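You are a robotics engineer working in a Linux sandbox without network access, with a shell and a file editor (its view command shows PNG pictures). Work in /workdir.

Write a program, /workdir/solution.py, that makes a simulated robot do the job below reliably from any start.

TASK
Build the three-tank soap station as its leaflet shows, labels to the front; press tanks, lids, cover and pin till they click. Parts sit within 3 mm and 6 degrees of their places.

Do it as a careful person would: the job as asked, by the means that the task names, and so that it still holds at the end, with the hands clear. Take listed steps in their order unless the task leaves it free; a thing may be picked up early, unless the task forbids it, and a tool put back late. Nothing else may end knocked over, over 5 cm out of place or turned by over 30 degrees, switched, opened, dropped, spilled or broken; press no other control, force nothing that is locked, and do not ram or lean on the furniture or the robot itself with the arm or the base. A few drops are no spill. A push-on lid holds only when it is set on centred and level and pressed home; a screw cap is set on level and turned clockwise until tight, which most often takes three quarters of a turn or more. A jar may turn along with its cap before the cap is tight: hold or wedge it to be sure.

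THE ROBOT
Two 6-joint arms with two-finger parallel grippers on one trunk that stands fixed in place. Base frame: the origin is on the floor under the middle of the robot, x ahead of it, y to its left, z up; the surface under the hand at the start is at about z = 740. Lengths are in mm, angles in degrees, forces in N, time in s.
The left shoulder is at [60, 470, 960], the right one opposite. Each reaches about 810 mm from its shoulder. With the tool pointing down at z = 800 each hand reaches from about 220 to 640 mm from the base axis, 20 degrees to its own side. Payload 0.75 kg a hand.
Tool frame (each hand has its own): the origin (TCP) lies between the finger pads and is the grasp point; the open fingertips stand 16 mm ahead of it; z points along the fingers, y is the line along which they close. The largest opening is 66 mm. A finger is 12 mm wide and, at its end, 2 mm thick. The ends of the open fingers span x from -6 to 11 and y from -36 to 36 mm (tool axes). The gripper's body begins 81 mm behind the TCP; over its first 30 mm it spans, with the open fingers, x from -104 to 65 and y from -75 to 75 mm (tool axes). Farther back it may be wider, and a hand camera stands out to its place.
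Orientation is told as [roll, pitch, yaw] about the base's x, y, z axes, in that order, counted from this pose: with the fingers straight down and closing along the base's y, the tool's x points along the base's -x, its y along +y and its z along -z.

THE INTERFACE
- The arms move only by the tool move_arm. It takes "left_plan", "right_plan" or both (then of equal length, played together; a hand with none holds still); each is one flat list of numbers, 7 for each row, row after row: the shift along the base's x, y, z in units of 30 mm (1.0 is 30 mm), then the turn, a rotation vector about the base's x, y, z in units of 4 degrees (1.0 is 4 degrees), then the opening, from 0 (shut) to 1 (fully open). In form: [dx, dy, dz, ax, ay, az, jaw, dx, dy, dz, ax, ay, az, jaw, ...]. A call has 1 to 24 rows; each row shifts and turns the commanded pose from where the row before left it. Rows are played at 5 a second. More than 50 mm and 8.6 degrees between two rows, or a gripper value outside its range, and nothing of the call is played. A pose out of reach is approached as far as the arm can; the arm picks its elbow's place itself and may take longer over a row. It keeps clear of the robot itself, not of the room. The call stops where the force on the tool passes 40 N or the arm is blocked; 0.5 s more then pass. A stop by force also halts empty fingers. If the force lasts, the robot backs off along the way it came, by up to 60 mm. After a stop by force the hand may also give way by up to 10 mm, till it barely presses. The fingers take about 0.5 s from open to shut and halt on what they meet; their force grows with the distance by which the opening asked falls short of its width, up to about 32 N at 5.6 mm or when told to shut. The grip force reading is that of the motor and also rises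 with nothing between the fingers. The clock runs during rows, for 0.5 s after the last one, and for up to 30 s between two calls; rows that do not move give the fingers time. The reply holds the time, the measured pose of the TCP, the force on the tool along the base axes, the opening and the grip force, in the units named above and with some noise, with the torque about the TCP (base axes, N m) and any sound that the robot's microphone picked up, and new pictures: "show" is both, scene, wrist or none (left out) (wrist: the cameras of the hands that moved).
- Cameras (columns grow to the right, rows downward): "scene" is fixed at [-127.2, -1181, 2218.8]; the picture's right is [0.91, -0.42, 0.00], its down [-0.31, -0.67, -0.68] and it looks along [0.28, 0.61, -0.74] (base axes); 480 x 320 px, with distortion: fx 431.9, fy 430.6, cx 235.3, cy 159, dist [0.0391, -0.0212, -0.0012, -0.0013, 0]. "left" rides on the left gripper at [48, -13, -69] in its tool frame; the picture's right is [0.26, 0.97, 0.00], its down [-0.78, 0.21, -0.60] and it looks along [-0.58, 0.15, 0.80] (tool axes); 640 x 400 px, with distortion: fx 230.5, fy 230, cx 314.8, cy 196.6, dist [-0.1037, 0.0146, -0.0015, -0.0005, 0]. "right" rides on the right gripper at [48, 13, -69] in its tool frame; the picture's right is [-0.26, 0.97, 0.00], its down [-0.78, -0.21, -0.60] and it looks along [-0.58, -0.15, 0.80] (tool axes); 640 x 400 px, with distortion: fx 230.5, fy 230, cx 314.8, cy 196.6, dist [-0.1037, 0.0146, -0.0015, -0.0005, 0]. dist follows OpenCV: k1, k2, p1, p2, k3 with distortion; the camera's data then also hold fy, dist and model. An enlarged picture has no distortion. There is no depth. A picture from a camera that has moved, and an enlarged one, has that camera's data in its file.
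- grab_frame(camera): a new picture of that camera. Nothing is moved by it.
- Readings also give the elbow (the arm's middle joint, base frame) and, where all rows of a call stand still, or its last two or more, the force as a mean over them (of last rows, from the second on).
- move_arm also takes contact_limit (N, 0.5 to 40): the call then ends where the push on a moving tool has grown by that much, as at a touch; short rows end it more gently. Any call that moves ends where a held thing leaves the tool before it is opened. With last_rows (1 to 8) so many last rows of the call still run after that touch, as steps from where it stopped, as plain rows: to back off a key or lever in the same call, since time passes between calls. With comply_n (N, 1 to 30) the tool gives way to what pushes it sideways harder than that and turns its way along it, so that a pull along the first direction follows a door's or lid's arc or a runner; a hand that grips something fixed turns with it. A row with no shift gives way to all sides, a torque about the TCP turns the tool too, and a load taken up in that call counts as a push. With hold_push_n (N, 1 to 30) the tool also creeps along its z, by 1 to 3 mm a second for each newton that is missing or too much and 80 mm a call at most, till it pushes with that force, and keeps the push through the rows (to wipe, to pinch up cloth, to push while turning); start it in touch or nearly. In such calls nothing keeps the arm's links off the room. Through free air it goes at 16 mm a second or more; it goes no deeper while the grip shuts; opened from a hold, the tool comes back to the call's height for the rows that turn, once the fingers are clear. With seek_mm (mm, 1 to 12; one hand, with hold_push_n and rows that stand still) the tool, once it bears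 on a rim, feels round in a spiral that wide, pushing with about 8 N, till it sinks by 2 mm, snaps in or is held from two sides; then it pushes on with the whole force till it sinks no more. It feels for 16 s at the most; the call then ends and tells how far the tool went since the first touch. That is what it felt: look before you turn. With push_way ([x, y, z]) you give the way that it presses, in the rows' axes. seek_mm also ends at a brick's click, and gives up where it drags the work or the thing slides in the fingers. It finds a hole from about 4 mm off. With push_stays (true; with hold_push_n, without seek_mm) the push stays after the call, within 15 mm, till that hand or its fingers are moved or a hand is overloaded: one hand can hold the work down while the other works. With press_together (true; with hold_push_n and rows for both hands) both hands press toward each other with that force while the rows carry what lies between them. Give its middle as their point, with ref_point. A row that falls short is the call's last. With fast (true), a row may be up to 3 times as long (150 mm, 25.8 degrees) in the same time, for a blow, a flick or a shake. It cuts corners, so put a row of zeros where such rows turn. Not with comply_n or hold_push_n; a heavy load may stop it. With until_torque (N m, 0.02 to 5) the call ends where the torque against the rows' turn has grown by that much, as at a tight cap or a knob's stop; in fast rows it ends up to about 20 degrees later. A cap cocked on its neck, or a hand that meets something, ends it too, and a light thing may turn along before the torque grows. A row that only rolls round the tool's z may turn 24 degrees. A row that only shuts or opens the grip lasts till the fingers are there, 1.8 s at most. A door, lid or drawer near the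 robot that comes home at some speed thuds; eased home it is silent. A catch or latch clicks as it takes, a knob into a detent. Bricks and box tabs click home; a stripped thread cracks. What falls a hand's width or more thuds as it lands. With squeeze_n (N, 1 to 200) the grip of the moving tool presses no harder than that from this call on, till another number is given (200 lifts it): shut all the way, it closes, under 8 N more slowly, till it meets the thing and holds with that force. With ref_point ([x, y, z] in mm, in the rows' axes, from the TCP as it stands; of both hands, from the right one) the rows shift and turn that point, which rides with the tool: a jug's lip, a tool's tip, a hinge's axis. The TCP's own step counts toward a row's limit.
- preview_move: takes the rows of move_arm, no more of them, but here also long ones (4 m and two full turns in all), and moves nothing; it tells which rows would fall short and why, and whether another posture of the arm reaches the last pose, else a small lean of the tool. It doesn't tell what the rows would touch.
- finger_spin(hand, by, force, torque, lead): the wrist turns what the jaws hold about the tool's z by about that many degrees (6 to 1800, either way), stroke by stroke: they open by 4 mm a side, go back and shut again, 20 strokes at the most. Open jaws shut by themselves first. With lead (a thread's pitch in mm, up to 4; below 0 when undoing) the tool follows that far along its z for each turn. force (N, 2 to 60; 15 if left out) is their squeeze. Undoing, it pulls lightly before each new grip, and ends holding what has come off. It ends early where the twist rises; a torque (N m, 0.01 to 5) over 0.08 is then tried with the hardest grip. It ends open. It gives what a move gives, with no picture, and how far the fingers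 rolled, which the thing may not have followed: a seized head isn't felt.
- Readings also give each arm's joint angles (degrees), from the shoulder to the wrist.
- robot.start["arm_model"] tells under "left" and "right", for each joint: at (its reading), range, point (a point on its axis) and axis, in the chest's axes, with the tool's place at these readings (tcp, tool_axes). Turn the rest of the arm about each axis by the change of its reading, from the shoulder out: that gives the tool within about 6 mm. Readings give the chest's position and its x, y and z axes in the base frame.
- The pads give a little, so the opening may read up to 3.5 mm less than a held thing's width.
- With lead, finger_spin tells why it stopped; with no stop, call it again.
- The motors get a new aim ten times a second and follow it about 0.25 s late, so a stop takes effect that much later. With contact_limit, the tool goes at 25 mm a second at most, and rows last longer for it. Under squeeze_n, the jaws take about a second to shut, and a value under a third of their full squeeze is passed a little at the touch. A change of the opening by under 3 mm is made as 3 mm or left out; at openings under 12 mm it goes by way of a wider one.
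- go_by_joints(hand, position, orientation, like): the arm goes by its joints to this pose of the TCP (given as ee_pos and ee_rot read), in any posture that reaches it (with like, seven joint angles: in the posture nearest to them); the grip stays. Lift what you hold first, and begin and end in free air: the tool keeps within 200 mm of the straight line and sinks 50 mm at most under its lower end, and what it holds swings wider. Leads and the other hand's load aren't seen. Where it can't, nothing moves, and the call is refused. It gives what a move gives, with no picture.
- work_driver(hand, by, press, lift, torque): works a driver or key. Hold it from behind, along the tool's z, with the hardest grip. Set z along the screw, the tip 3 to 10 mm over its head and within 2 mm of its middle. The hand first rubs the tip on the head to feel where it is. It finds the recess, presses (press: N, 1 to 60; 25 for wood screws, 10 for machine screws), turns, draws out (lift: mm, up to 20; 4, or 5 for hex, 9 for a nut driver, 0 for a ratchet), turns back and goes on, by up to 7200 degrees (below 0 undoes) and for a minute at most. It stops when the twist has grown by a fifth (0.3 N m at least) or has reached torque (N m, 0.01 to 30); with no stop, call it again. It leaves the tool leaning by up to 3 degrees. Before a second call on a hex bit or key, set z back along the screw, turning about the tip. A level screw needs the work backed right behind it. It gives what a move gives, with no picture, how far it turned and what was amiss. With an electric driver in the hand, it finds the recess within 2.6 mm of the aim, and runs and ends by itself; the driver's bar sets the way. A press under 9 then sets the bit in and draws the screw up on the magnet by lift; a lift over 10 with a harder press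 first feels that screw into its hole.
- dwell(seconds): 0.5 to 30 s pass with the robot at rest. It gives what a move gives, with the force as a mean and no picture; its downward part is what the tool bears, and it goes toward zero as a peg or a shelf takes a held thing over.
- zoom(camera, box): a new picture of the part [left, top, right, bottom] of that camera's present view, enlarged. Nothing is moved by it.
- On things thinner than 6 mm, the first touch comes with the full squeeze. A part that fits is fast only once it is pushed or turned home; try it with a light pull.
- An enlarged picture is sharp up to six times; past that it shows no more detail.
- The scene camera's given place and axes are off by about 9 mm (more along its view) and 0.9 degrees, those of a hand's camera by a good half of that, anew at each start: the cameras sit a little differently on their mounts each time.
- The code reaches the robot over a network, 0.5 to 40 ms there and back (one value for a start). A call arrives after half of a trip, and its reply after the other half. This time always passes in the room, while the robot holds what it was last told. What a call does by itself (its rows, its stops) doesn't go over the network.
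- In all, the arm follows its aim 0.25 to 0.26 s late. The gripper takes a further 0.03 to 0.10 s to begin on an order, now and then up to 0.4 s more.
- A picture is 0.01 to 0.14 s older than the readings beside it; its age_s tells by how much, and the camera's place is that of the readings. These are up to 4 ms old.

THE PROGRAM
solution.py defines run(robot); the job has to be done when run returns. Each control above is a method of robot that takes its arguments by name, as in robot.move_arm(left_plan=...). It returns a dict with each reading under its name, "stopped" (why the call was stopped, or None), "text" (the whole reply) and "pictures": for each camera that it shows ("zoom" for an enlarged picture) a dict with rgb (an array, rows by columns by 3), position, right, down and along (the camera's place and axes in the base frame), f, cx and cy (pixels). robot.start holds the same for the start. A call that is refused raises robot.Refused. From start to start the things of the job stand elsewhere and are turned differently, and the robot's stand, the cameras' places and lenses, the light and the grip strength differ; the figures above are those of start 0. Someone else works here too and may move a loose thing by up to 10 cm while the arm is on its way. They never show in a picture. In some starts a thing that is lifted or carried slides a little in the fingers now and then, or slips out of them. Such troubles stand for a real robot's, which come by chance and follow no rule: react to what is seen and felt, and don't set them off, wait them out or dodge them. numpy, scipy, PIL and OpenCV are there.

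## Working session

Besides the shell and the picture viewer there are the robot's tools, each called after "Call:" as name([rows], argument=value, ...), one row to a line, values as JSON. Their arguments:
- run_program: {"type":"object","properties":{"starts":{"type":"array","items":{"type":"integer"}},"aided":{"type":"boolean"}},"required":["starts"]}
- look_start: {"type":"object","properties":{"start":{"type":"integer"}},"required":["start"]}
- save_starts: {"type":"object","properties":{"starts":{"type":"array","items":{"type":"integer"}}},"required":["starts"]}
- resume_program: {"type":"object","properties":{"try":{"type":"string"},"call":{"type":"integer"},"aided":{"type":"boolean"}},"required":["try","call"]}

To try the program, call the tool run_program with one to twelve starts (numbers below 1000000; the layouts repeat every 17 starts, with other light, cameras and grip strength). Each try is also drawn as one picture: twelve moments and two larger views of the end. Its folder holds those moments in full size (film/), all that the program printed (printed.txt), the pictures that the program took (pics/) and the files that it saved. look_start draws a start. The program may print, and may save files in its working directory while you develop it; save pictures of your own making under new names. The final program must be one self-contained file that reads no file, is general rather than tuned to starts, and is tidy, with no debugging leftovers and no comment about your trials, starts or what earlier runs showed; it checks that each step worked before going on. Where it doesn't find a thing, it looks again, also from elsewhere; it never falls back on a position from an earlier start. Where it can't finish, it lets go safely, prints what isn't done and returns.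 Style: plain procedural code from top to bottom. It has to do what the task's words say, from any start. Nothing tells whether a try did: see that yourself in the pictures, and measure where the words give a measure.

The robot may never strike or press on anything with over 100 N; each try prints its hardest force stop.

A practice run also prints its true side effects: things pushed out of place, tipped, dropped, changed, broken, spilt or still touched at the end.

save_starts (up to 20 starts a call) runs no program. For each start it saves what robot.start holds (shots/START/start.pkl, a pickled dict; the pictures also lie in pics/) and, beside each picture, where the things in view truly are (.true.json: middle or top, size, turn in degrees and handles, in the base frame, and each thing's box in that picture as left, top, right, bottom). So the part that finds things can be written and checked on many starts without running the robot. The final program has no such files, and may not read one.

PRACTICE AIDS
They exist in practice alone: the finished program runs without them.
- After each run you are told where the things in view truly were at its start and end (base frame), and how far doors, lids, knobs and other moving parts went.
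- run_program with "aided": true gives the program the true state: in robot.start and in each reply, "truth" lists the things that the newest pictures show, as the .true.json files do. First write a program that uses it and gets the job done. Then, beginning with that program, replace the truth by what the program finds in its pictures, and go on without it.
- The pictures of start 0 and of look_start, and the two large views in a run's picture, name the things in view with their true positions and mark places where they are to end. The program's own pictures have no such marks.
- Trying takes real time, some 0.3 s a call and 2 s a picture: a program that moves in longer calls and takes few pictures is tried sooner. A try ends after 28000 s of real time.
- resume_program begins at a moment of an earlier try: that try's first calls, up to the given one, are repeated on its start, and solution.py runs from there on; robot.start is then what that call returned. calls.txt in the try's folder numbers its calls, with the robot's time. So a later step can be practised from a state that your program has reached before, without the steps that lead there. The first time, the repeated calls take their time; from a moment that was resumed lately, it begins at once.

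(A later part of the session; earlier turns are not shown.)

```bash
cd /workdir && cat src/45_calib.py src/50_route.py src/55_kinds.py
```

```text
# ----------------------------------------------------------------------------
# Learning the robot's errors while it works: one Kalman filter over each arm's
# joint offsets, base and camera mount, and the places of stand and board
# ----------------------------------------------------------------------------

ARM_DOUBT = (0.7, 0.7, 1, 2.5, 2.5, 2.5, 4, 4, 5, 0.4, 0.4, 0.4, 4, 4, 4, 0.35, 0.35, 0.35)
ARM_DRIFT = (0.01, 0.02, 0.02, 0.03, 0.03, 0.03, 0.1, 0.1, 0.1, 0, 0, 0, 0, 0, 0, 0, 0, 0)
UNMODELLED = covariance(0.3, 0.3, 0.3, 0.06, 0.06, 0.06)
ARM_SLOTS = {"left": slice(0, 18), "right": slice(18, 36)}
MARK_SLOTS = {"stand": slice(36, 39), "board": slice(39, 42)}
ON_PLANE = np.eye(6)[:, [0, 1, 5]]


def camera_pose(arm, joints, error=None):
    error = arm.error if error is None else error
    return (stepped(pose(arm.shoulder), error[..., 6:12]) @ forward(joints + error[..., :6])[0]
            @ stepped(arm.camera, error[..., 12:]))


def arm_view(arm, picture):
    arm.joints = joints_near(arm.joints, shifted(camera_of(picture) @ inv(arm.camera), -arm.shoulder))
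    fingers = finger_blockers(inv(stepped(arm.camera, arm.error[12:])), arm.width)
    view = make_view(picture, camera_pose(arm, arm.joints), arm.cast, fingers)
    view.arm, view.joints = arm, arm.joints
    return view


def refresh(views):
    for view in views:
        view.T = camera_pose(view.arm, view.joints)


def photograph(cell, arm):
    return arm_view(arm, cell.robot.grab_frame(camera=arm.hand)["pictures"][arm.hand])


def close_up(cell, arm, points, narrowest=110):
    """An enlarged view round some points, or none where they are not in the picture."""
    lens, local = arm.lens, apply(inv(camera_pose(arm, arm.joints)), points)
    flat = np.clip(local[:, :2] / np.maximum(local[:, 2:], 10), -1.6, 1.6)
    r2 = np.sum(flat ** 2, 1, keepdims=True)
    pixels = flat * (1 + lens["dist"][0] * r2 + lens["dist"][1] * r2 ** 2) * lens["f"] + [lens["cx"], lens["cy"]]
    size = np.array(np.shape(lens["rgb"])[1::-1])
    low, high = np.clip(pixels.min(0), 0, size), np.clip(pixels.max(0), 0, size)
    if np.any(high - low < 3):
        return []
    extent = size * np.clip(np.max((high - low + 24) / size), narrowest / size[0], 0.8)
    corner = np.clip((low + high - extent) / 2, 0, size - extent)
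    reply = cell.robot.zoom(camera=arm.hand, box=np.r_[corner, corner + extent].astype(int).tolist())
    return [arm_view(arm, reply["pictures"]["zoom"])]


def sensitivity(view, T, on_tool=False):
    """How a thing at T would seem to shift with each of the filter's values."""
    arm, H = view.arm, np.zeros((6, 42))
    errors = arm.error + 0.01 * np.eye(18)
    H[:, ARM_SLOTS[arm.hand]] = step_between(T, view.T @ inv(camera_pose(arm, view.joints, errors)) @ T).T / 0.01
    if on_tool:
        H[:, ARM_SLOTS[arm.hand]][:, :12] = 0
    return H


def move_mark(cell, name, T):
    """Corrects a mark's pose; the stand takes the fitted parts along, the board the loose ones."""
    change, cell.marks[name].T = T @ inv(cell.marks[name].T), T
    for part in cell.parts:
        if part.T is not None and part.fitted == (name == "stand"):
            part.T = change @ part.T


def learn(cell, H, cov, T, fit):
    gain = cell.cov @ H.T @ np.linalg.inv(cov)
    change = gain @ step_between(T, fit.T)
    cell.cov = cell.cov - gain @ (cov - fit.cov) @ gain.T
    cell.cov = (cell.cov + cell.cov.T) / 2
    for arm in cell.arms:
        arm.error = arm.error + change[ARM_SLOTS[arm.hand]]
    for name, slot in MARK_SLOTS.items():
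        move_mark(cell, name, stepped(cell.marks[name].T, ON_PLANE @ change[slot]))


def doubt_mark(cell, name, shift, angle):
    slot = MARK_SLOTS[name]
    cell.cov[slot, slot] += covariance(shift, shift, angle)


def sight_fingers(cell, views):
    """Learns from the open fingers how the camera sits on the hand."""
    refresh(views)
    arm = views[0].arm
    T = tool_pose(arm, views[0].joints)
    H = sensitivity(views[0], T, on_tool=True)
    cov = H @ cell.cov @ H.T + covariance(0.15, 0.15, 0.15, 0.15, 0.15, 0.15)
    bare = [Record(**{**vars(view), "fingers": [], "cache": {}}) for view in views]
    fit = locate(fingers_shape(arm.width), T, cov, bare, tries=4)
    if fit.score > 0.35:
        learn(cell, H, cov, T, fit)
    return fit.score > 0.35


def sight_mark(cell, name, views, others, least=0.35):
    """Learns from the stand or the board where the camera truly is. Gives its pose as these views show it."""
    refresh(views)
    mark, slot = cell.marks[name], ARM_SLOTS[views[0].arm.hand]
    cell.cov[slot, slot] += covariance(*ARM_DRIFT)
    H = sensitivity(views[0], mark.T)
    H[:, MARK_SLOTS[name]] = ON_PLANE
    cov = H @ cell.cov @ H.T + UNMODELLED
    lost = np.trace(cov[:3, :3]) > 5 ** 2
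    fit = locate(mark.outline, mark.T, cov, views, others=others, tries=4 if lost else 1, samples=5000 if lost else 500)
    note(name, views[0].arm.hand, round(fit.score, 2), fit.count, step_between(mark.T, fit.T), np.sqrt(np.diag(cov)))
    if fit.score < least or fit.count < 60:
        return None
    from_camera = inv(views[0].T) @ fit.T
    learn(cell, H, cov, mark.T, fit)
    refresh(views)
    return views[0].T @ from_camera


# ----------------------------------------------------------------------------
# Keeping clear of things: the hand's outline, routes and places to look from
# ----------------------------------------------------------------------------

TABLE_Z, BOARD_Z = 740.0, 750.0
TABLE_FRONT = -229.0        # in the board's frame
ROOM = make_shape([box(0, 1500, -1200, 1200, 600, TABLE_Z), box(-400, 205, -700, 700, 600, 836),
                   box(-60, 165, 370, 570, 600, 1010), box(-60, 165, -570, -370, 600, 1010),
                   box(-400, -80, -200, 200, 600, 1800)], 500)
LEAFLET = make_shape([solid([(x, y, z) for x, z in ((0, -10), (100, 290), (400, 290), (400, -10)) for y in (30, 560)])], 500)
CLOTH = make_shape([box(0, 250, -650, -350, -10, 35)], 500)
HAND_BODY = surface_points([box(-38, 38, -76, 76, -100, -81), box(-36, 26, -24, 24, -138, -100),
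                            box(-106, -58, -24, 24, -128, -90), box(-58, -36, -20, 20, -135, -112),
                            lathe(0, 0, (36, -138), (38, -225))], 12)
FINGER_POINTS = np.vstack([(p := surface_points(FINGERS[1].solids, spacing))[(low < p[:, 2]) & (p[:, 2] <= high)]
                           for spacing, low, high in ((1.5, 13, 17), (2.5, -8, 13), (7, -90, -8))])


@functools.lru_cache(maxsize=64)
def hand_points(side, opening):
    """The hand's outline in the tool's frame, and the slack that each point needs."""
    finger = FINGER_POINTS + [0, opening / 2, 0]
    points = np.vstack([finger, finger * [1, -1, 1], HAND_BODY, [[48, -13 * side, -69]]])
    slack = np.r_[np.tile(0.04 * np.maximum(-finger[:, 2], 0), 2), np.full(len(HAND_BODY), 4), 19]
    return points, slack


def arm_clearance(arm, joints, obstacles, opening, load=None, enough=15.0):
    """How far the hand, the forearm and the points of a load stay from the obstacles in each posture."""
    T, places, _ = forward(joints + arm.error[:6])
    points, slack = hand_points(arm.side, opening)
    if load is not None:
        points, slack = np.vstack([points, load]), np.r_[slack, np.zeros(len(load))]
    forearm = places[:, 2, None] + np.linspace(0.3, 1, 8)[:, None] * (places[:, 3] - places[:, 2])[:, None]
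    world = np.concatenate([apply(base_pose(arm) @ T, points), apply(base_pose(arm), forearm)], 1)
    return clearance(world, np.r_[slack, np.full(8, 42)], obstacles, enough)


def things_in_sight(cell, *but):
    """Shapes and poses of all that is known to stand about, other than what is named or held."""
    things = [*cell.marks.values(), *cell.parts]
    left_out = [id(thing) for thing in (*but, *(arm.held for arm in cell.arms))]
    return [(thing.shape, thing.T) for thing in things if thing.T is not None and id(thing) not in left_out]


def obstacles_of(cell, *but):
    """All that the arms keep clear of. Leaflet and cloth begin behind the board, and behind any part there."""
    board, obstacles = cell.marks["board"].T, [(ROOM, np.eye(4))]
    corners = np.vstack([(0, 0, 0)] + [apply(inv(board) @ part.T, part.shape.corners[::3])
                                       for part in cell.parts if part.T is not None])
    for shape in (LEAFLET, CLOTH):
        before = corners[(corners[:, 1] > shape.low[1]) & (corners[:, 1] < shape.high[1]), 0]
        obstacles.append((shape, board @ pose((before.max(initial=145) + 20) * EX)))
    return obstacles + things_in_sight(cell, *but)


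def load_points(arm):
    return None if arm.held is None else apply(arm.in_hand, arm.held.kind.points)


def raised(joints, degrees):
    return np.clip(joints + [0, -degrees, 0.4 * degrees, 0, 0, 0], JOINT_LOW, JOINT_HIGH)


def find_route(cell, arm, goal):
    """Postures to pass on a free way to the goal: straight, over the top, or by random detours."""
    obstacles, load, start = obstacles_of(cell), load_points(arm), arm.joints
    width = round(arm.width)
    ends = arm_clearance(arm, np.array([start, goal]), obstacles, width, load, 25.0)

    def free(a, b, near_a, near_b):
        count = int(np.abs(b - a) @ [9, 9, 7, 4, 4, 2] / 14) + 3
        path = np.linspace(a, b, count)
        way = np.linspace(0, 14.0 * count, count)
        need = np.minimum(20, np.minimum(near_a - 1.5 + 0.05 * way, near_b - 1.5 + 0.05 * way[::-1]))
        return all(np.all(arm_clearance(arm, path[k::4], obstacles, width, load, 25.0) >= need[k::4])
                   for k in range(min(4, count)))

    def tucked(joints):
        return np.r_[joints[0], arm.parked[1:3], joints[3:]]

    rng, routes = np.random.default_rng(2), [[]]
    for degrees in (8, 16, 28):
        routes += [[raised(goal, degrees)], [raised(start, degrees)], [raised(start, degrees), raised(goal, degrees)]]
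    routes += [[raised(start, d), tucked(start), tucked(goal), raised(goal, d)] for d in (20, 8, 0)]
    for _ in range(60):
        first, last = (np.clip(raised(q, 12) + rng.normal(size=6) * 10, JOINT_LOW, JOINT_HIGH) for q in (start, goal))
        routes.append([first, tucked(first), tucked(last), last])
    for route in routes:
        stops, room = [start, *route, goal], [ends[0], *[25] * len(route), ends[1]]
        if all(free(stops[k], stops[k + 1], room[k], room[k + 1]) for k in range(len(stops) - 1)):
            return stops
    raise Trouble(f"no free way for the {arm.hand} arm")


def travel(cell, arm, goal, opening=None):
    """Takes an arm to a posture through free air, with the other arm parked. Empty jaws widen only there."""
    other = cell.arms[arm is cell.arms[0]]
    if goal is not arm.parked and np.abs(other.joints - other.parked).max() > 10:
        travel(cell, other, other.parked)
    if opening is not None and opening < arm.opening:
        set_jaw(cell, arm, opening)
    stops, arm.way_back = find_route(cell, arm, goal), []
    drive(cell, arm, np.vstack([joint_path(a, b) for a, b in zip(stops, stops[1:])]))
    if opening is not None and opening > arm.opening:
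        set_jaw(cell, arm, opening)


def sphere_directions(count):
    z, angle = 1 - (2 * np.arange(count) + 1) / count, np.arange(count) * np.pi * (3 - 5 ** 0.5)
    return np.c_[np.sqrt(1 - z * z) * np.cos(angle), np.sqrt(1 - z * z) * np.sin(angle), z]


def frames_along(z):
    """Rotations whose third axes are these directions."""
    x = unit(np.cross([0.01, 1, 0.02], z))
    return np.stack([x, np.cross(z, x), z], -1)


def look_from(cell, arm, target, toward, distance, but=(), twist=None):
    """Takes the camera to where it sees the target, as nearly from that side as may be. Tells whether it could."""
    sides = sphere_directions(300)
    sides = sides[(sides @ unit(np.array(toward, float)) > 0.6) & (sides[:, 2] > 0.1)]
    blockers = [thing for thing in things_in_sight(cell, *but) if thing[0] is not BOARD]
    for shape, T in blockers:
        sides = sides[~ray_hits(shape, apply(inv(T), target), apply(inv(T), target + distance * sides))]
    sides = np.repeat(sides, 12, axis=0)
    R = frames_along(-sides) @ turn(EZ, 30.0 * np.arange(len(sides))) @ turn(EX, -22)
    joints = joints_for(arm, pose(target + distance * sides, R) @ inv(stepped(arm.camera, arm.error[12:])))
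    cost = 150 * np.arccos(np.clip(sides @ unit(np.array(toward, float)), -1, 1))
    cost += 0.12 * np.abs(joints - arm.joints)[:, 3:].sum(1) if twist is None else np.abs(joints[:, 5] - twist) / 3
    order = [i for i in np.argsort(cost) if joint_room(joints[i]) > 3]
    for first in range(0, len(order), 20):
        batch = joints[order[first:first + 20]]
        free = arm_clearance(arm, batch, obstacles_of(cell), FULL_WIDTH, load_points(arm), 25.0) > 22
        if free.any():
            travel(cell, arm, batch[free][0], FULL_WIDTH if arm.held is None else None)
            return True
    return False


def blockers_for(cell, arm, *but):
    """What may hide a thing from this hand's camera."""
    held = [] if arm.held is None or any(arm.held is b for b in but) else [(arm.held.shape, tool_pose(arm) @ arm.in_hand)]
    return held + things_in_sight(cell, *but)


def sight_marks(cell, arm, views):
    return [sight_mark(cell, name, views, blockers_for(cell, arm, mark)) for name, mark in cell.marks.items()]


# ----------------------------------------------------------------------------
# What is known of each kind of part: how it lies, is held and goes in
# ----------------------------------------------------------------------------

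PAD = np.array([3.0, 0, 11])        # the middle of the pads' hold, in the tool's frame


def make_grips(shape, holds):
    """Tool poses in the part's frame: each hold (point, closing line, width, cost) from all round."""
    frames, widths, costs = [], [], []
    for point, line, width, cost in holds:
        for y in (np.array(line, float), -np.array(line, float)):
            z = turn(y, np.arange(0, 360, 10)) @ (EX if y[2] else -EZ)
            R = np.stack([np.cross(y, z), np.broadcast_to(y, z.shape), z], -1)
            T = pose(point - R @ PAD, R)
            free = clearance(apply(T, hand_points(0, width + 2)[0]), 0.0, [(shape, np.eye(4))]) > 0.3
            frames += list(T[free])
            widths += [width] * free.sum()
            costs += [cost] * free.sum()
    return Record(T=np.array(frames), width=np.array(widths, float), cost=np.array(costs, float))


def rest_pose(shape, down):
    """The part lying on the plane z = 0, that side down and its middle over the origin."""
    R = Rotation.align_vectors([-EZ], [unit(np.array(down, float))])[0].as_matrix()
    return pose(-(R @ shape.centre) * [1, 1, 0] - EZ * (shape.corners @ R[2]).min(), R)


def make_kind(name, parts, area, symmetry, downs, steady, holds, seat, depth, press=None):
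    """Downs: the sides it may lie on, of which the steady ones will do to put it down.
    Seat: its place in the stand. Depth: how far above that it first meets it.
    Press: for a part that clicks, the points where a fingertip can press it."""
    shape = make_shape(parts, 1.5)
    rests = np.array([rest_pose(shape, down) for down in downs])
    return Record(name=name, solids=parts, shape=shape, sketch=make_shape(parts, 4), points=surface_points(shape.solids, 5), rests=rests, steady=rests[list(steady)],
                  turns=pose(R=turn(EZ, np.arange(symmetry) * 360 / symmetry)), grips=make_grips(shape, holds),
                  area=area, seat=np.array(seat, float), depth=depth, press=press)


PAN = make_kind("drip pan", pan_parts(), (5000, 60000), 1, [-EZ, (0.06, 0, 1)], [0],
                [((-51, 0, 9), EY, 29, 0), ((34.7, 0, 10), EX, 2.5, 25), ((-34.7, 35, 10), EX, 2.5, 25),
                 ((-34.7, -35, 10), EX, 2.5, 25)], (-4, 0, 10), 0)
PUMP = make_kind("pump", pump_parts(), (100, 5000), 24, [-EZ, (1, 0, -0.227), EZ], [1],
                 [((0, 0, 45), EY, 16, 0), ((0, 0, 22), EY, 20, 5)], (5, 0, 46), 32)
PLATE = make_kind("push plate", plate_parts(), (250, 5000), 1, [-EZ, -EX, (1, 0, -0.78), EY, -EY, EZ, EX], [1, 0],
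                  [((-3, 0, 30), EY, 44, 0), ((-5, 0, 22), EY, 44, 2), ((-5, 0, 12), EY, 44, 15), ((-8, 0, 29), EY, 44, 3), ((-4, 0, 33), EY, 44, 3),
                   ((0, 0, 35), EY, 44, 6), ((7, 0, 32), EY, 44, 12), ((0, 0, 32), EX, 19.5, 20),
                   ((-5, 15, 20), EX, 9.3, 25), ((-5, -15, 20), EX, 9.3, 25),
                   ((-5, 0, 18), EZ, 36, 15), ((-5, 12, 18), EZ, 36, 20), ((-5, -12, 18), EZ, 36, 20)], (-32.2, 0, 50), 15.1)
TANK = make_kind("tank", tank_parts(), (1300, 15000), 1, [-EZ, -EX, EX, EY, -EY, EZ], [0, 1, 2, 3, 4],
                 [((0, 0, 86), EX, 46, 0), ((0, 0, 65), EX, 46, 3), ((0, 0, 86), EY, 52, 2), ((0, 0, 55), EY, 52, 4),
                  ((0, 0, 20), EX, 46, 12), ((0, 0, 20), EY, 52, 12), ((14, 0, 92), EY, 52, 20), ((14, 0, 7), EY, 52, 25),
                  ((0, -14, 86), EX, 46, 8), ((0, 14, 86), EX, 46, 8), ((-14, 0, 86), EY, 52, 10),
                  ((-21.85, 0, 89), EX, 2.3, 25), ((21.85, 0, 89), EX, 2.3, 25)],
                 (5, 0, 81.8), 16.2, [])
LID = make_kind("lid", lid_parts(), (700, 7000), 2, [-EZ, EZ, (1, 0, -0.38), (0, 1, -0.38), EX, EY], [0, 1],
                [((0, 0, 14), EX, 46, 0), ((0, 0, 14), EY, 52, 2), ((0, -14, 14), EX, 46, 8), ((0, 14, 14), EX, 46, 8),
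                 ((-12, 0, 14), EY, 52, 10), ((12, 0, 14), EY, 52, 10)], (5, 0, 174), 6, [(0, 0, 17)])
COVER = make_kind("top cover", cover_parts(), (4000, 50000), 2, [(0.54, 0, -1), -EZ, (0.9, 0, 1), EX], [0],
                  [((0, y, 18), EX, 50, abs(y) / 3) for y in (0, -25, 25)]
                  + [((0, 0, 30), line, 20, 8) for line in turn(EZ, np.arange(0, 180, 22.5)) @ EX],
                  (5, 0, 188), 12, [(0, y, 22) for y in (-22, 22, -90, 90)])
PIN = make_kind("lock pin", pin_parts(), (100, 3000), 2, [(1, 0, 0.186), (1, 0, -0.32), EZ, EY], [0],
                [((x, 0, 21), EY, 26, 4 * abs(x)) for x in (-4, -2.5, -1, 1, 2.5, 4)]
                + [((x, 0, 18), EY, 26, 8 + 4 * abs(x)) for x in (-3, -1.5, 1.5, 3)]
                + [((0, 0, 28), EX, 6, 3), ((-1, 0, 18), EZ, 36, 30), ((1, 0, 18), EZ, 36, 30)],
                (5, 0, 213), 11, [(0, 0, 36)])
BAYS = (("orange", "lotion", 0), ("green", "soap", 60), ("blue", "gel", -60))


def make_part(name, kind, colour, y=0):
    return Record(name=name, kind=kind, shape=kind.shape, colour=colour, seat=pose(kind.seat + y * EY), T=None,
                  last=None, sure=False, fitted=False, clicked=False, done=False, shunned=[], failures=0)


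def make_parts():
    """All parts, in the leaflet's order."""
    parts = [make_part(PAN.name, PAN, None)]
    parts += [make_part(f"{soap} pump", PUMP, None, y) for _, soap, y in BAYS]
    parts += [make_part(f"{colour} push plate", PLATE, colour, y) for colour, _, y in BAYS]
    parts += [make_part(f"{soap} tank", TANK, colour.replace("orange", "amber"), y) for colour, soap, y in BAYS]
    parts += [make_part(f"{soap} lid", LID, colour, y) for colour, soap, y in BAYS]
    return parts + [make_part(COVER.name, COVER, None), make_part(PIN.name, PIN, "red")]
```

```bash
cd /workdir && cat src/60_find.py
```

```text
# ----------------------------------------------------------------------------
# Finding the board, the stand and the parts
# ----------------------------------------------------------------------------

KIT = make_shape(stand_parts() + board_parts(), 5)
LABEL = np.array([(-23.5, y, z) for y in range(-17, 18, 2) for z in range(44, 61, 2)])
TAB = np.array([(x, y, 10.0) for x in range(-58, -45, 2) for y in range(-10, 11, 2)])
GROUND = np.stack(np.meshgrid(np.arange(-230, 215, 4.0), np.arange(-560, 561, 4.0), [-3.0, 6, 20, 42], indexing="ij"), -1)


def wake(robot):
    """Sets up the state, learns how the cameras sit and parks both arms."""
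    middle = pose((500, 0, BOARD_Z))
    cell = Record(robot=robot, arms=[make_arm(robot.start, hand) for hand in ("left", "right")], parts=make_parts(),
                  marks={name: Record(shape=shape, outline=shape, T=middle) for name, shape in (("stand", STAND), ("board", BOARD))},
                  cov=covariance(*ARM_DOUBT, *ARM_DOUBT, *[0] * 6), heard="")
    for arm in cell.arms:
        sight_fingers(cell, [arm_view(arm, robot.start["pictures"][arm.hand])])
        aim = forward(arm.parked)[0]
        angles = Rotation.from_matrix(aim[:3, :3] @ np.diag([-1.0, 1, -1])).as_euler("xyz", degrees=True)
        with contextlib.suppress(robot.Refused):
            take_readings(cell, robot.go_by_joints(hand=arm.hand, position=(aim[:3, 3] + arm.shoulder).tolist(),
                                                   orientation=angles.tolist(),
                                                   like=np.insert(arm.parked * MIRROR[arm.hand], 2, 0).tolist()))
            arm.aim = aim
    return cell


def search_kit(cell, view):
    """The best fit of board and stand anywhere on the table."""
    fits = []
    for x, y in itertools.product((420, 500, 580), (-200, -120, -40, 40, 120)):
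        T = pose((x, y, BOARD_Z))
        H = sensitivity(view, T)
        fits.append(locate(KIT, T, H @ cell.cov @ H.T + covariance(30, 30, 0.5, 0.1, 0.1, 3), [view], samples=4000))
    return max(fits, key=lambda fit: (fit.score - 0.3) * fit.count)


def find_kit(cell):
    """Looks down on the table from on high till board and stand are seen."""
    for y, arm in itertools.product((-40, 60, -140), cell.arms[::-1]):
        if not look_from(cell, arm, np.array([470, y, 800.0]), (-0.5, 0.35 * arm.side, 1), 420, cell.marks.values(), 0):
            continue
        view = photograph(cell, arm)
        fit = search_kit(cell, view)
        note("kit", fit.score, fit.count, fit.T[:3, 3])
        if fit.score > 0.42 and fit.count > 200:
            for mark in cell.marks.values():
                mark.T = pose((*fit.T[:2, 3], BOARD_Z), turn(EZ, rotvec(fit.T[:3, :3])[2]))
            cell.cov[36:, 36:] = np.tile(covariance(30, 30, 5), (2, 2)) + covariance(*(1.5, 1.5, 0.5) * 2)
            H = sensitivity(view, cell.marks["board"].T)
            H[:, MARK_SLOTS["board"]] = ON_PLANE
            learn(cell, H, H @ cell.cov @ H.T + UNMODELLED, cell.marks["board"].T, fit)
            return
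    raise Trouble("the stand is nowhere to be seen")


def find_stand(cell):
    """Looks down on the stand from on high, in case it has been moved."""
    stand, board = cell.marks["stand"], cell.marks["board"]
    for arm, toward in itertools.product(sorted(cell.arms, key=lambda arm: arm.held is not None), (-0.7, -0.2)):
        if not look_from(cell, arm, apply(stand.T, (0, 0, 80)), (toward, 0.4 * arm.side, 1), 340, [stand, *cell.parts], 0):
            continue
        views = [photograph(cell, arm)]
        sight_mark(cell, "board", views, blockers_for(cell, arm, board))
        loose = blockers_for(cell, arm, stand, *[part for part in cell.parts if part.fitted])
        fits = [locate(stand.outline, stand.T, covariance(8, 8, 1, 0.3, 0.3, 3), views, others=loose)]
        if fits[0].score < 0.42:
            fits += [locate(stand.outline, shifted(stand.T, (x, y, 0)), covariance(22, 22, 1, 0.3, 0.3, 10), views,
                            others=loose, samples=4000) for x in range(-90, 91, 45) for y in range(-90, 91, 45)]
        fit = max(fits, key=lambda fit: fit.worth)
        note("find stand", round(fits[0].score, 2), round(fit.score, 2), fit.count, step_between(stand.T, fit.T))
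        if fit.score > 0.36 and fit.count > 150:
            move_mark(cell, "stand", stepped(stand.T, ON_PLANE @ ON_PLANE.T @ step_between(stand.T, fit.T)))
            doubt_mark(cell, "stand", 2.0, 0.7)
            sight_mark(cell, "stand", views, blockers_for(cell, arm, stand))
            return
    raise Trouble("the stand is not seen")


def silhouette(view, things, grow=0):
    """The pixels that things cover."""
    mask = np.zeros(view.size[::-1], np.uint8)
    for shape, T in things:
        for piece in shape.solids:
            pixels, depth = project(view, apply(T, piece.points))
            if np.sum(depth > 3) > 2:
                corners = np.clip(pixels[depth > 3], -9000, 9000).round().astype(np.int32)
                cv2.fillConvexPoly(mask, cv2.convexHull(corners), 1)
    return cv2.dilate(mask, np.ones((2 * grow + 1,) * 2, np.uint8)) > 0


def board_mask(cell, view):
    """The pixels whose lines of sight end on the board."""
    lines = rays(view, np.stack(np.meshgrid(*map(np.arange, view.size)), -1))
    reach = (BOARD_Z - view.T[2, 3]) / np.minimum(lines[..., 2:], -1e-3)
    ends = apply(inv(cell.marks["board"].T), view.T[:3, 3] + reach * lines)[..., :2]
    return np.all((ends > BOARD.low[:2] + 2) & (ends < BOARD.high[:2] - 2), -1)


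def finger_mask(view):
    return silhouette(view, [(finger, view.T @ T) for finger, T in view.fingers], 4)


def balance_colours(cell, views):
    """Learns a camera's colour cast from the brown of the board."""
    browns = [chroma(view.rgb)[board_mask(cell, view) & ~finger_mask(view) & (view.rgb[..., 1] > 50)] for view in views]
    views[0].arm.cast[:] = np.median(np.vstack(browns), axis=0) - (0.13, -0.135)
    for view in views:
        view.cache.clear()


def mark_odd(cell, view):
    """Adds to a view's colours where something grey, black or white stands out from board or table."""
    if "odd" in view.cache:
        return
    light = cv2.GaussianBlur(np.log(view.rgb[..., 1] + np.float32(10)), (0, 0), 1.0)
    table = cv2.morphologyEx(light, cv2.MORPH_CLOSE, np.ones((35, 35), np.uint8))
    busy = cv2.morphologyEx(light, cv2.MORPH_GRADIENT, np.ones((7, 7), np.uint8))
    on_board = board_mask(cell, view) | silhouette(view, [(HOLDERS, cell.marks["board"].T)])
    apart = cv2.erode(np.clip(2.5 * np.maximum(table - light, busy) - 0.5, 0, 1), np.ones((3, 3), np.uint8))
    view.cache["odd"] = colour_map(view, "grey") * np.where(on_board, 1, apart)


def likely_places(cell, views, colour, count):
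    """Where on the table the views agree on a colour that no known thing accounts for, with the patches' sizes."""
    points = apply(cell.marks["board"].T, GROUND.reshape(-1, 3))
    known = things_in_sight(cell, cell.marks["board"]) + [(HOLDERS, cell.marks["board"].T)] * (colour == "amber")
    total, seen = np.zeros((2, len(points)))
    for view in views:
        pixels, depth = project(view, points)
        inside = np.flatnonzero(in_picture(view, pixels, depth))
        x, y = np.round(pixels[inside]).astype(int).T
        clear = ~(finger_mask(view) | silhouette(view, known, 1))[y, x]
        total[inside] += clear * colour_map(view, colour)[y, x]
        seen[inside] += np.where(clear, 1, 0.1)
    share = (total / (seen + 0.7)).reshape(GROUND.shape[:3])
    flat, places = cv2.GaussianBlur(share.max(2), (0, 0), 1.5), []
    while len(places) < count and flat.max() > 0.33:
        peak = np.unravel_index(flat.argmax(), flat.shape)
        patches = cv2.connectedComponents((flat > 0.62 * flat[peak]).astype(np.uint8))[1]
        patch = patches == patches[peak]
        middle = GROUND[patch][:, 1].mean(0)
        if colour == "odd" and patch.sum() < 400:
            patch &= np.linalg.norm(GROUND[:, :, 1] - GROUND[peak][1], axis=-1) < 22
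            middle = GROUND[patch][:, 1].mean(0)
        places.append((apply(cell.marks["board"].T, middle), 16 * patch.sum()))
        flat[cv2.dilate(patch.astype(np.uint8), np.ones((7, 7), np.uint8)) > 0] = 0
    return places


def ways_to_lie(cell, kind, place):
    """The part's resting poses round a place, turned every way."""
    local = apply(inv(cell.marks["board"].T), place)[:2]
    inside = min(np.min(local - BOARD.low[:2]), np.min(BOARD.high[:2] - local))
    heights = [BOARD_Z + 1] * int(inside > -12) + [TABLE_Z] * int(inside < 8)
    poses = []
    for rest, height in itertools.product(kind.rests, heights):
        span = 360 / len(kind.turns) if abs(rest[2, 2]) > 0.99 else 360
        poses += list(pose((*place[:2], height), turn(EZ, np.arange(0, span, 18))) @ rest)
    return poses


def scaled(view, place, pixels_per_mm):
    """The view halved till it has about that scale at a place."""
    scale = view.K[0, 0] / np.linalg.norm(place - view.T[:3, 3])
    return halved(view, int(max(np.log2(scale / pixels_per_mm) + 0.5, 0)))


def same_pose(kind, A, B, shift=6.0, angle=20.0):
    middles = apply(A, kind.shape.centre), apply(B, kind.shape.centre)
    return np.linalg.norm(middles[0] - middles[1]) < shift and gap(A @ kind.turns, B)[1].min() < angle


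def rough_poses(kind, colour, guesses, views, others, reach, count):
    """The few of the guesses, shifted a little, whose outlines best match the views."""
    shifts = np.arange(-reach, reach + 1, reach / 5)
    steps = np.array([(x, y, 0, 0, 0, yaw) for x in shifts for y in shifts for yaw in (-6, 0, 6)])
    rated = []
    for T in guesses:
        middle = pose(apply(T, kind.shape.centre), T[:3, :3])
        scores = 0
        for view in views:
            edges = visible_edges(kind.sketch, T, view, others)
            edges.points = edges.points - kind.shape.centre
            scores = scores + (score_steps(edges, middle, steps, 2, colour, 50) - 0.15) * np.sqrt(edges.outer.sum())
        rated.append((scores.max(), stepped(middle, steps[scores.argmax()]) @ pose(-kind.shape.centre)))
    poses = []
    for _, T in sorted(rated, key=lambda entry: -entry[0]):
        if len(poses) < count and not any(same_pose(kind, T, other) for other in poses):
            poses.append(T)
    return poses


def about_middle(kind, T, *sigmas):
    """The covariance of a pose whose middle shifts and turns by that much."""
    lever = np.eye(6)
    lever[:3, 3:] = np.cross(np.eye(3), T[:3, 3] - apply(T, kind.shape.centre)).T * DEG
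    return lever @ covariance(*sigmas) @ lever.T


def telltale_worth(part, T, view, others):
    """Above zero where the view shows a tank's label or the pan's tab where this pose has it, below where not."""
    points = apply(T, TAB if part.kind is PAN else LABEL)
    pixels, depth = project(view, points)
    shown = in_picture(view, pixels, depth) & ~behind(view, points, others)
    x, y = np.round(pixels[shown]).astype(int).T
    if part.kind is PAN:
        return 150 * np.sum(colour_map(view, "odd")[y, x] - 0.5) / len(points)
    if part.kind is TANK and unit(view.T[:3, 3] - points[0]) @ -T[:3, 0] > 0.2:
        return 150 * np.sum(0.6 - colour_map(view, part.colour)[y, x]) / len(points)
    return 0.0


def weigh_pose(part, T, views, coarse, others):
    """Fits a part to several views, each of which may be a little off."""
    kind, singles = part.kind, []
    prior = np.linalg.inv(about_middle(kind, T, 5, 5, 2.5, 8, 8, 8))
    T = fit_pose(kind.sketch, T, coarse, prior, part.colour, others, (6, 5, 4)).T
    prior = np.linalg.inv(about_middle(kind, T, 1, 1, 1, 1.5, 1.5, 1.5))
    for view, rough in zip(views, coarse):
        single = fit_pose(kind.sketch, T, [rough], prior, part.colour, others, (4,))
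        if view is not rough:
            fine = scaled(view, apply(T, kind.shape.centre), 2.8)
            single = fit_pose(kind.shape, single.T, [fine], prior, part.colour, others, (6, 4), T)
        single.worth += telltale_worth(part, single.T, rough, others)
        singles.append(single)
    counts = np.array([single.count + 1 for single in singles])
    middle = stepped(T, counts @ step_between(T, np.array([single.T for single in singles])) / counts.sum())
    return Record(T=middle, worth=sum(single.worth for single in singles), count=counts.sum(),
                  score=counts @ [single.score for single in singles] / counts.sum())


def weigh_poses(cell, part, place, views, reach, count):
    """Fits of the ways in which a part may lie at a place, the best first."""
    kind, others = part.kind, things_in_sight(cell, part)
    coarse = [scaled(view, place, 1.0) for view in views]
    for view in coarse if part.colour is None else ():
        mark_odd(cell, view)
    guesses = ways_to_lie(cell, kind, place) + ([] if part.T is None else [part.T])
    fits = [weigh_pose(part, T, views, coarse, others)
            for T in rough_poses(kind, part.colour or "odd", guesses, coarse[-3:], others, reach, count)]
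    if kind is PAN:
        other_way = max(fits, key=lambda fit: fit.worth).T @ pose(R=turn(EZ, 180))
        fits.append(weigh_pose(part, other_way, views, coarse, others))
    return sorted(fits, key=lambda fit: -fit.worth)


def guess_part(cell, part, place, views):
    """How well, and in what pose, a part would account for a patch in the clearest of the wide views."""
    others = things_in_sight(cell, part)
    probes = place + np.array(list(itertools.product((-15, 15), (-15, 15), (5, 25))))

    def clearness(view):
        shown = in_picture(view, *project(view, probes)) & ~behind(view, probes, others)
        return shown.sum() / (150 + np.linalg.norm(place - view.T[:3, 3]))

    return weigh_poses(cell, part, place, sorted(views, key=clearness)[-4:], 10 + part.shape.radius / 6, 5)[0]


def find_parts(cell, views):
    """Gives the parts that have no pose the patches that suit them best."""
    for family in (("green",), ("blue",), ("amber", "orange"), ("red",), (None,)):
        fits = {}
        for view in views:
            view.cache.clear()
            if family[0] is None:
                mark_odd(cell, view)
        while missing := {p.kind.name: p for p in cell.parts if p.T is None and p.colour in family}:
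            offers = []
            places = likely_places(cell, views, family[0] or "odd", 3 if family[0] else 7)
            for (place, area), (name, part) in itertools.product(places, missing.items()):
                if part.kind.area[0] < area < part.kind.area[1]:
                    key = next((k for k in fits if k[0] == name and np.linalg.norm(k[1:] - place) < 7), (name, *place))
                    if key not in fits:
                        fits[key] = guess_part(cell, part, place, views)
                        note(part.name, place, area, round(fits[key].score, 2), round(fits[key].worth), fits[key].count, round(tilt_of(fits[key].T)))
                    offers.append((fits[key].worth / np.sqrt(fits[key].count), part, key))
            worth, part, key = max(offers, key=lambda offer: offer[0], default=(0, None, None))
            if worth < 0.3:
                break
            part.T, part.sure, fits[key].worth = fits[key].T, False, 0


def look_over(cell, arm, y, toward, twist):
    """A wide view of a stretch of the board, from which the arm's errors are learnt too."""
    if not look_from(cell, arm, apply(cell.marks["board"].T, (-30, y, 20)), toward, 340, [cell.marks["stand"]], twist):
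        return []
    views = [photograph(cell, arm)]
    sight_marks(cell, arm, views)
    return views


def survey(cell):
    views = []
    for arm in cell.arms[::-1]:
        own = []
        for y, toward, twist in ((90, (-0.5, 0.5, 1), 0), (200, (-0.7, 0, 1), -70), (300, (0, 0, 1), 70),
                                 (330, (-0.6, 0.6, 1), 0), (260, (0.1, 0.7, 1), -110), (150, (-1, 0.5, 0.8), 110)):
            own += look_over(cell, arm, y * arm.side, np.multiply(toward, (1, arm.side, 1)), twist * arm.side)
            if len(own) in (1, 4) and arm.held is None:
                sight_fingers(cell, close_up(cell, arm, apply(tool_pose(arm), [(0, -45, 16), (0, 45, 16), (0, 0, -15)])))
        refresh(own)
        balance_colours(cell, own)
        views += own
    refresh(views)
    return views


def find_missing(cell):
    """Looks again for what has no pose: first round where it last was, then everywhere."""
    missing = [part for part in cell.parts if part.T is None]
    if missing and all(part.last is not None for part in missing):
        views = []
        for place in (apply(part.last, part.shape.centre) for part in missing):
            arm = nearer_arm(cell, place)
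            y = apply(inv(cell.marks["board"].T), place)[1]
            for toward, twist in (((-0.8, 0.1, 1), -60), ((-0.3, 0.8, 1), 0), ((0, 0, 1), 70)):
                views += look_over(cell, arm, y, np.multiply(toward, (1, arm.side, 1)), twist * arm.side)
        refresh(views)
        find_parts(cell, views)
    for _ in range(2):
        if any(part.T is None for part in cell.parts):
            views = survey(cell)
            for view in views:
                drop_the_vanished(cell, view)
            find_parts(cell, views)
    for part in cell.parts:
        part.last = None


def lose(part):
    part.last, part.T = part.last if part.T is None else part.T, None
    part.sure = part.fitted = part.clicked = part.done = False


def drop_the_vanished(cell, view):
    """Forgets the poses of loose parts that a view plainly shows not to be there."""
    for part in cell.parts:
        if part.T is not None and not part.fitted and part is not view.arm.held:
            middle = apply(part.T, part.shape.centre)
            points = middle + 0.6 * (apply(part.T, part.kind.points) - middle)
            pixels, depth = project(view, points)
            shown = in_picture(view, pixels, depth, 10) & ~behind(view, points, blockers_for(cell, view.arm, part))
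            if shown.mean() > 0.6 and depth.mean() < 420:
                x, y = np.round(pixels[shown]).astype(int).T
                if colour_map(view, part.colour or "grey")[y, x].mean() < 0.12:
                    note("vanished", part.name)
                    lose(part)


def nearer_arm(cell, place):
    return min(cell.arms, key=lambda arm: np.linalg.norm(place - arm.shoulder))


def grounded(cell, part, T):
    """The pose set down on the board or the table, where it is within a trifle of that."""
    lowest = apply(T, part.shape.corners)[:, 2].min()
    level = BOARD_Z if lowest > (BOARD_Z + TABLE_Z) / 2 else TABLE_Z
    return shifted(T, EZ * (level - lowest) * (-5 < lowest - level < 2.5))


def inspect(cell, part):
    """Looks closely at a part from several sides, till it is plain how it lies."""
    place = apply(part.T, part.shape.centre)
    arm, views, fits = nearer_arm(cell, place), [], []
    level = part.T[:3, np.argsort(np.abs(part.T[2, :3]))[:2]].T * [1, 1, 0]
    sides = unit(np.vstack([level, -level])) @ turn(EZ, 20)
    for side in [*sides[np.argsort(-sides @ (arm.shoulder - place))], 0 * EZ]:
        if not look_from(cell, arm, place, side + EZ, 165 + 0.6 * part.shape.radius, [part]):
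            continue
        views += close_up(cell, arm, place + (part.shape.radius + 12) * sphere_directions(30))
        if len(views) < 2:
            continue
        refresh(views)
        fits = weigh_poses(cell, part, place, views, 10, 8)
        rival = max([fit.worth for fit in fits if not same_pose(part.kind, fit.T, fits[0].T)], default=0)
        note("inspect", part.name, len(views), round(fits[0].score, 2), round(fits[0].worth), round(rival), round(tilt_of(fits[0].T)))
        if fits[0].worth - max(rival, 0) > 30 or (len(views) > 2 and fits[0].worth < 0):
            break
    if not fits or fits[0].worth < 20:
        lose(part)
        raise Trouble(f"the {part.name} is not where it seemed to be")
    part.T, part.sure = grounded(cell, part, fits[0].T), True
```

```bash
cd /workdir && cat src/70_plan.py
```

```text
# ----------------------------------------------------------------------------
# Choosing hand and grip. Where no one grip suits both the part as it lies and
# its seat, the part is put down on a free spot of the board and taken anew
# ----------------------------------------------------------------------------

BACK_OFF = pose((0, 0, -38))
RELAY_COST = 150.0
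GRAZE_COST = 200.0
FAIR_CROWDING = 8.0


def jaw_for(width, play=10):
    return min(max(width + play, 13.0), FULL_WIDTH)


def seat_of(cell, part):
    return cell.marks["stand"].T @ part.seat


def way_to_seat(kind):
    """Shifts from the seat, in the stand's axes, that a part passes on its way in."""
    if kind is PAN:
        return np.array([(-85, 0, 28), (-45, 0, 22), (-28, 0, 3), (0, 0, 1.0)])
    return np.array([(-35 if kind is PIN else -58, 0, kind.depth + 16), (0, 0, kind.depth + 8), (0, 0, 0.0)])


def way_to_rest(kind):
    return np.array([(0, 0, {PUMP.name: 42, PAN.name: 40}.get(kind.name, 28)), (0, 0, 0.0)])


def way_from(cell, part):
    """Shifts that a part passes as it is taken up, the last first: a pan in the stand is drawn out."""
    if part.kind is PAN and gap(part.T, seat_of(cell, part))[0] < 45:
        return (way_to_seat(PAN) - EZ) @ part.T[:3, :3].T
    return way_to_rest(part.kind)


def passes(tools, way):
    """The tool's poses on the way of a part, and backed off from its end."""
    return np.stack([shifted(tools, shift) for shift in way] + [tools @ BACK_OFF])


def posture_cost(arm, tools, way):
    """How awkward the postures are for these tool poses; infinite where they are out of reach."""
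    cost = np.full(tools.shape[:-2], np.inf)
    wrist = tools[..., :3, 3] - HAND * tools[..., :3, 2]
    near = (np.linalg.norm(wrist - arm.shoulder, axis=-1) < 612) & (wrist[..., 2] > TABLE_Z + 45)
    joints = joints_for(arm, passes(tools[near], way))
    room, swing = joint_room(joints).min(0), np.ptp(joints, axis=0).max(-1)
    bend = np.maximum(32 - joints[..., 4].min(0), 0) + 2 * np.maximum(45 - joints[..., 2].min(0), 0)
    cost[near] = np.where((room > 1.5) & (swing < 45), 60 / (np.maximum(room, 0) + 1) + 0.5 * bend + 0.2 * swing, np.inf)
    return cost


def crowding(cell, arm, part, tool, width, way):
    """The cost of the hand's nearness to other things on that way, and the jaw to use.
    It is infinite at a touch, save that the fingers may graze table or board at a high cost."""
    poses = passes(tool, way)
    poses = np.concatenate([poses, stepped(poses[:-1], step_between(poses[:-1], poses[1:]) / 2)])
    joints, obstacles = joints_for(arm, poses), obstacles_of(cell, part)
    for play, extra in ((10, 0), (5, 60)):
        jaw = jaw_for(width, play)
        free = arm_clearance(arm, joints, obstacles, jaw).min()
        if free >= 0.8:
            return extra + 50 / (free + 0.5), jaw
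        if free < -5:
            break
    loose = [thing for thing in obstacles if thing[0] is not ROOM and thing[0] is not BOARD]
    grazes = free > -2.3 and arm_clearance(arm, joints, loose, jaw).min() > 0.8
    return GRAZE_COST + 100 * (0.8 - free) if grazes else np.inf, jaw


def room_map(cell, part):
    """For the board in cells of 3 mm, how far the nearest other thing is."""
    free, back = np.ones((320, 140), np.uint8), inv(cell.marks["board"].T)
    for shape, T in [(HOLDERS, cell.marks["board"].T)] + things_in_sight(cell, part, cell.marks["board"]):
        for piece in shape.solids:
            cells = apply(back @ T, piece.points)[:, :2] / 3 + [75, 160]
            cv2.fillConvexPoly(free, cv2.convexHull(np.round(cells).astype(np.int32)), 0)
    return 3 * cv2.distanceTransform(free, cv2.DIST_L2, 5)


def relay_poses(cell, part, each=7, taboo=()):
    """Roomy places on the board to put a part down, in each of its steady poses and turned every way."""
    room, board, poses = room_map(cell, part), cell.marks["board"].T, []
    grid = np.array([(x, y, 0) for x in range(-168, 120, 9) for y in range(-390, 391, 9)], float)
    for middle, radius in taboo:
        grid = grid[np.linalg.norm((apply(board, grid) - middle)[:, :2], axis=1) > radius]
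    remote = 0.08 * np.abs(apply(board, grid)[:, 1]) + 0.15 * np.maximum(grid[:, 0] + 60, 0)
    for rest in part.kind.steady:
        for T in pose(R=turn(EZ, np.arange(0, 360, 20))) @ rest:
            points = apply(T, part.kind.points)[:, :2]
            cells = np.unique(np.round(points / 9) * 3, axis=0) + grid[:, None, :2] / 3 + [75, 160]
            free = room[np.clip(cells[..., 1], 0, 319).astype(int), np.clip(cells[..., 0], 0, 139).astype(int)].min(1)
            borne = np.all((grid[:, :2] + 0.6 * points.min(0) - 12 > BOARD.low[:2])
                           & (grid[:, :2] + 0.6 * points.max(0) + 12 < BOARD.high[:2]), 1)
            worth = np.where(borne & (free > 8), np.minimum(free, 45) - remote, -np.inf)
            for _ in range(each):
                if np.isfinite(worth.max(initial=-np.inf)):
                    spot = grid[worth.argmax()]
                    poses.append(board @ shifted(T, spot))
                    worth[np.linalg.norm(grid - spot, axis=1) < 45] = -np.inf
    return np.array(poses).reshape(-1, 4, 4)


def cheapest_chain(costs):
    """Stops and holds from the first stop to the second, by what each hold costs at each stop."""
    reach, came, best, chain = np.full(len(costs), np.inf), [], np.inf, None
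    reach[0] = 0
    for moves in range(1, 5):
        taken = reach[:, None] + costs
        total = taken.min(0) + costs
        came.append((taken.argmin(0), total.argmin(1)))
        reach = total.min(1) + RELAY_COST
        if reach[1] < best:
            best, chain, stop = reach[1], [], 1
            for source, hold in came[::-1]:
                chain.insert(0, (source[hold[stop]], stop, hold[stop]))
                stop = chain[0][0]
        reach[:2] = np.inf
    return chain


def cheapest_way_out(costs):
    """One hold from the first stop to any stop past the second."""
    total = costs[0] + costs[2:]
    if np.isfinite(total).any():
        stop, hold = np.unravel_index(total.argmin(), total.shape)
        return [(0, stop + 2, hold)]
    return None


def hold_costs(cell, part, tools, ways):
    """What it costs to hold the part at each stop, turned each way, by each hand and grip."""
    grips = part.kind.grips
    costs = np.stack([np.concatenate([posture_cost(arm, tools[stops], way) for stops, way in
                                      zip((slice(0, 1), slice(1, 2), slice(2, None)), ways)]) for arm in cell.arms], 2)
    for g, width in enumerate(grips.width):
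        points, slack = hand_points(0, jaw_for(width))
        free = (tools[2:, :, g, 2, :3] @ points.T - slack).min(-1) + tools[2:, :, g, 2, 3] - BOARD_Z
        costs[2:, :, :, g] += np.where(free > 0.8, 20 / (np.abs(free) + 0.5), np.inf)[..., None]
    for hand, grip, stop, penalty in part.shunned:
        costs[stop, :, hand] += penalty * np.exp(-(gap(grips.T, grip)[1] / 25) ** 2)
    return costs + grips.cost + FAIR_CROWDING


def search_moves(cell, part, relays, choose):
    """The best moves over these relay poses, each with its hand, grip and end. Crowding is checked as needed."""
    kind, grips = part.kind, part.kind.grips
    stops = np.array([part.T, seat_of(cell, part), *relays])
    ways = [way_from(cell, part), way_to_seat(kind) @ stops[1, :3, :3].T] + [way_to_rest(kind)] * len(relays)
    tools = (stops[:, None] @ kind.turns)[:, :, None] @ grips.T
    costs, checked = hold_costs(cell, part, tools, ways), set()
    least = costs.min(1)
    while len(checked) < 3000 and (chain := choose(least.reshape(len(stops), -1))):
        moves, holds = [], []
        for start, end, hold in chain:
            hand, g = divmod(hold, len(grips.T))
            first, last = (costs[stop, :, hand, g].argmin() for stop in (start, end))
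            holds += [(start, first, hand, g), (end, last, hand, g)]
            moves.append(Record(arm=cell.arms[hand], grip=grips.T[g], width=grips.width[g], final=end == 1,
                                twist=kind.turns[first], end=stops[end] @ kind.turns[last]))
        for stop, twist, hand, g in sorted(set(holds) - checked):
            checked.add((stop, twist, hand, g))
            cost, _ = crowding(cell, cell.arms[hand], part, tools[stop, twist, g], grips.width[g], ways[stop])
            allowed = cost < GRAZE_COST or (stop == 0 and len(relays) > 0)
            costs[stop, twist, hand, g] += cost - FAIR_CROWDING if allowed else np.inf
            least[stop, hand, g] = costs[stop, :, hand, g].min()
            if cost > FAIR_CROWDING + 1 + len(checked) / 15:
                break
        else:
            return moves
    return None


def plan_moves(cell, part):
    return (search_moves(cell, part, [], cheapest_chain)
            or search_moves(cell, part, relay_poses(cell, part), cheapest_chain))


def plan_clearing(cell, part):
    """A loose part that keeps this one from being taken or seated, and a move that puts it out of the way."""
    front = shifted(seat_of(cell, part), way_to_seat(part.kind)[0])
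    ends = apply(np.array([part.T, front]), part.shape.centre)
    loose = [other for other in cell.parts if other is not part and other.T is not None and not other.fitted]
    loose.sort(key=lambda other: np.linalg.norm(apply(other.T, other.shape.centre) - ends[:, None], axis=-1).min())
    rest = list(cell.parts)
    for other in loose[:7]:
        rest = [one for one in rest if one is not other]
        if moves := plan_moves(Record(**{**vars(cell), "parts": rest}), part):
            stops = [*ends, *(apply(move.end, part.shape.centre) for move in moves)]
            taboo = [(stop, part.shape.radius + other.shape.radius + 25) for stop in stops]
            if moves := search_moves(cell, other, relay_poses(cell, other, 7, taboo), cheapest_way_out):
                return other, moves[0]
            rest.append(other)
    return None


def easiest_grip(cell, part, T):
    """The least cost at which a hand could take the part, if it lay so."""
    grips, way, best = part.kind.grips, way_to_rest(part.kind), np.inf
    for arm in cell.arms:
        costs = posture_cost(arm, T @ grips.T, way) + grips.cost + 30 * (1 + (T @ grips.T)[:, 2, 2])
        for g in np.argsort(costs)[:40]:
            if costs[g] < best:
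                best = min(best, costs[g] + crowding(cell, arm, part, T @ grips.T[g], grips.width[g], way)[0])
    return best


def fingertip_poses(point):
    """Tool poses from all round that have the lower corner of the shut fingertips at a point."""
    ways = sphere_directions(160)
    R = (frames_along(-ways[ways[:, 2] > 0.55])[:, None] @ turn(EZ, np.arange(0, 360, 30))).reshape(-1, 3, 3)
    tips = np.array([(-2, 0, 16), (8.1, 0, 16)]) @ R.transpose(0, 2, 1)
    lower = 0.5 + np.clip((tips[:, 0, 2] - tips[:, 1, 2]) / 3, -0.5, 0.5)[:, None]
    return pose(point - (1 - lower) * tips[:, 0] - lower * tips[:, 1], R)


def best_hand(cell, part, tools, way):
    """The arm and the one of these tool poses that go the way most easily with shut fingers, if any does."""
    best, choice = np.inf, None
    for arm in cell.arms:
        swing = np.abs(joints_for(arm, tools) - arm.joints).sum(1)
        costs = posture_cost(arm, tools, way) + 60 * (1 + tools[:, 2, 2]) + 0.05 * swing
        for i in np.argsort(costs)[:90]:
            if costs[i] < best:
                extra = crowding(cell, arm, part, tools[i], 0, way)[0]
                if extra < GRAZE_COST and costs[i] + extra < best:
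                    best, choice = costs[i] + extra, (arm, tools[i])
    return choice


def pushing_poses(part, way):
    """Tool poses that have the shut fingers just short of a part, low down and in line with its middle."""
    middle, foot = apply(part.T, part.shape.centre), apply(part.T, part.shape.corners)[:, 2].min()
    steps, tools = np.outer(np.arange(part.shape.radius + 36, 0, -1.5), -way), []
    for tool in fingertip_poses(np.r_[middle[:2], 0.7 * foot + 0.3 * middle[2] + 2]):
        free = clearance(apply(tool, hand_points(0, 0)[0][::2]) + steps[:, None], 0.0, [(part.shape, part.T)], 5.0)
        if free[0] > 3 > free.min():
            tools.append(shifted(tool, steps[np.argmax(free < 3) - 1]))
    return np.array(tools).reshape(-1, 4, 4)


def plan_nudge(cell, part):
    """A free shift along the ground after which the part is easier to take, with a hand to push it so."""
    now, offers = easiest_grip(cell, part, part.T), []
    points, obstacles = apply(shifted(part.T, 2 * EZ), part.kind.points), obstacles_of(cell, part)
    for length, angle in itertools.product((12, 24, 45), range(0, 360, 30)):
        shift = turn(EZ, angle) @ EX * length
        free = clearance(points + np.linspace(0 * shift, shift, 6)[:, None], 0.0, obstacles)
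        x, y, _ = apply(inv(cell.marks["board"].T) @ shifted(part.T, shift), part.shape.centre)
        if x > TABLE_FRONT + 20 and abs(y) < 540 and free.min() > min(free[0], 1) - 0.5:
            offers.append((easiest_grip(cell, part, shifted(part.T, shift)) + 0.3 * length, shift))
    for cost, shift in sorted(offers, key=lambda offer: offer[0]):
        stroke = shift + 4 * unit(shift)
        way = np.array([40 * EZ, 0 * EZ, stroke])
        if cost < 0.7 * now and (choice := best_hand(cell, part, pushing_poses(part, unit(shift)), way)):
            return *choice, stroke
    return None
```

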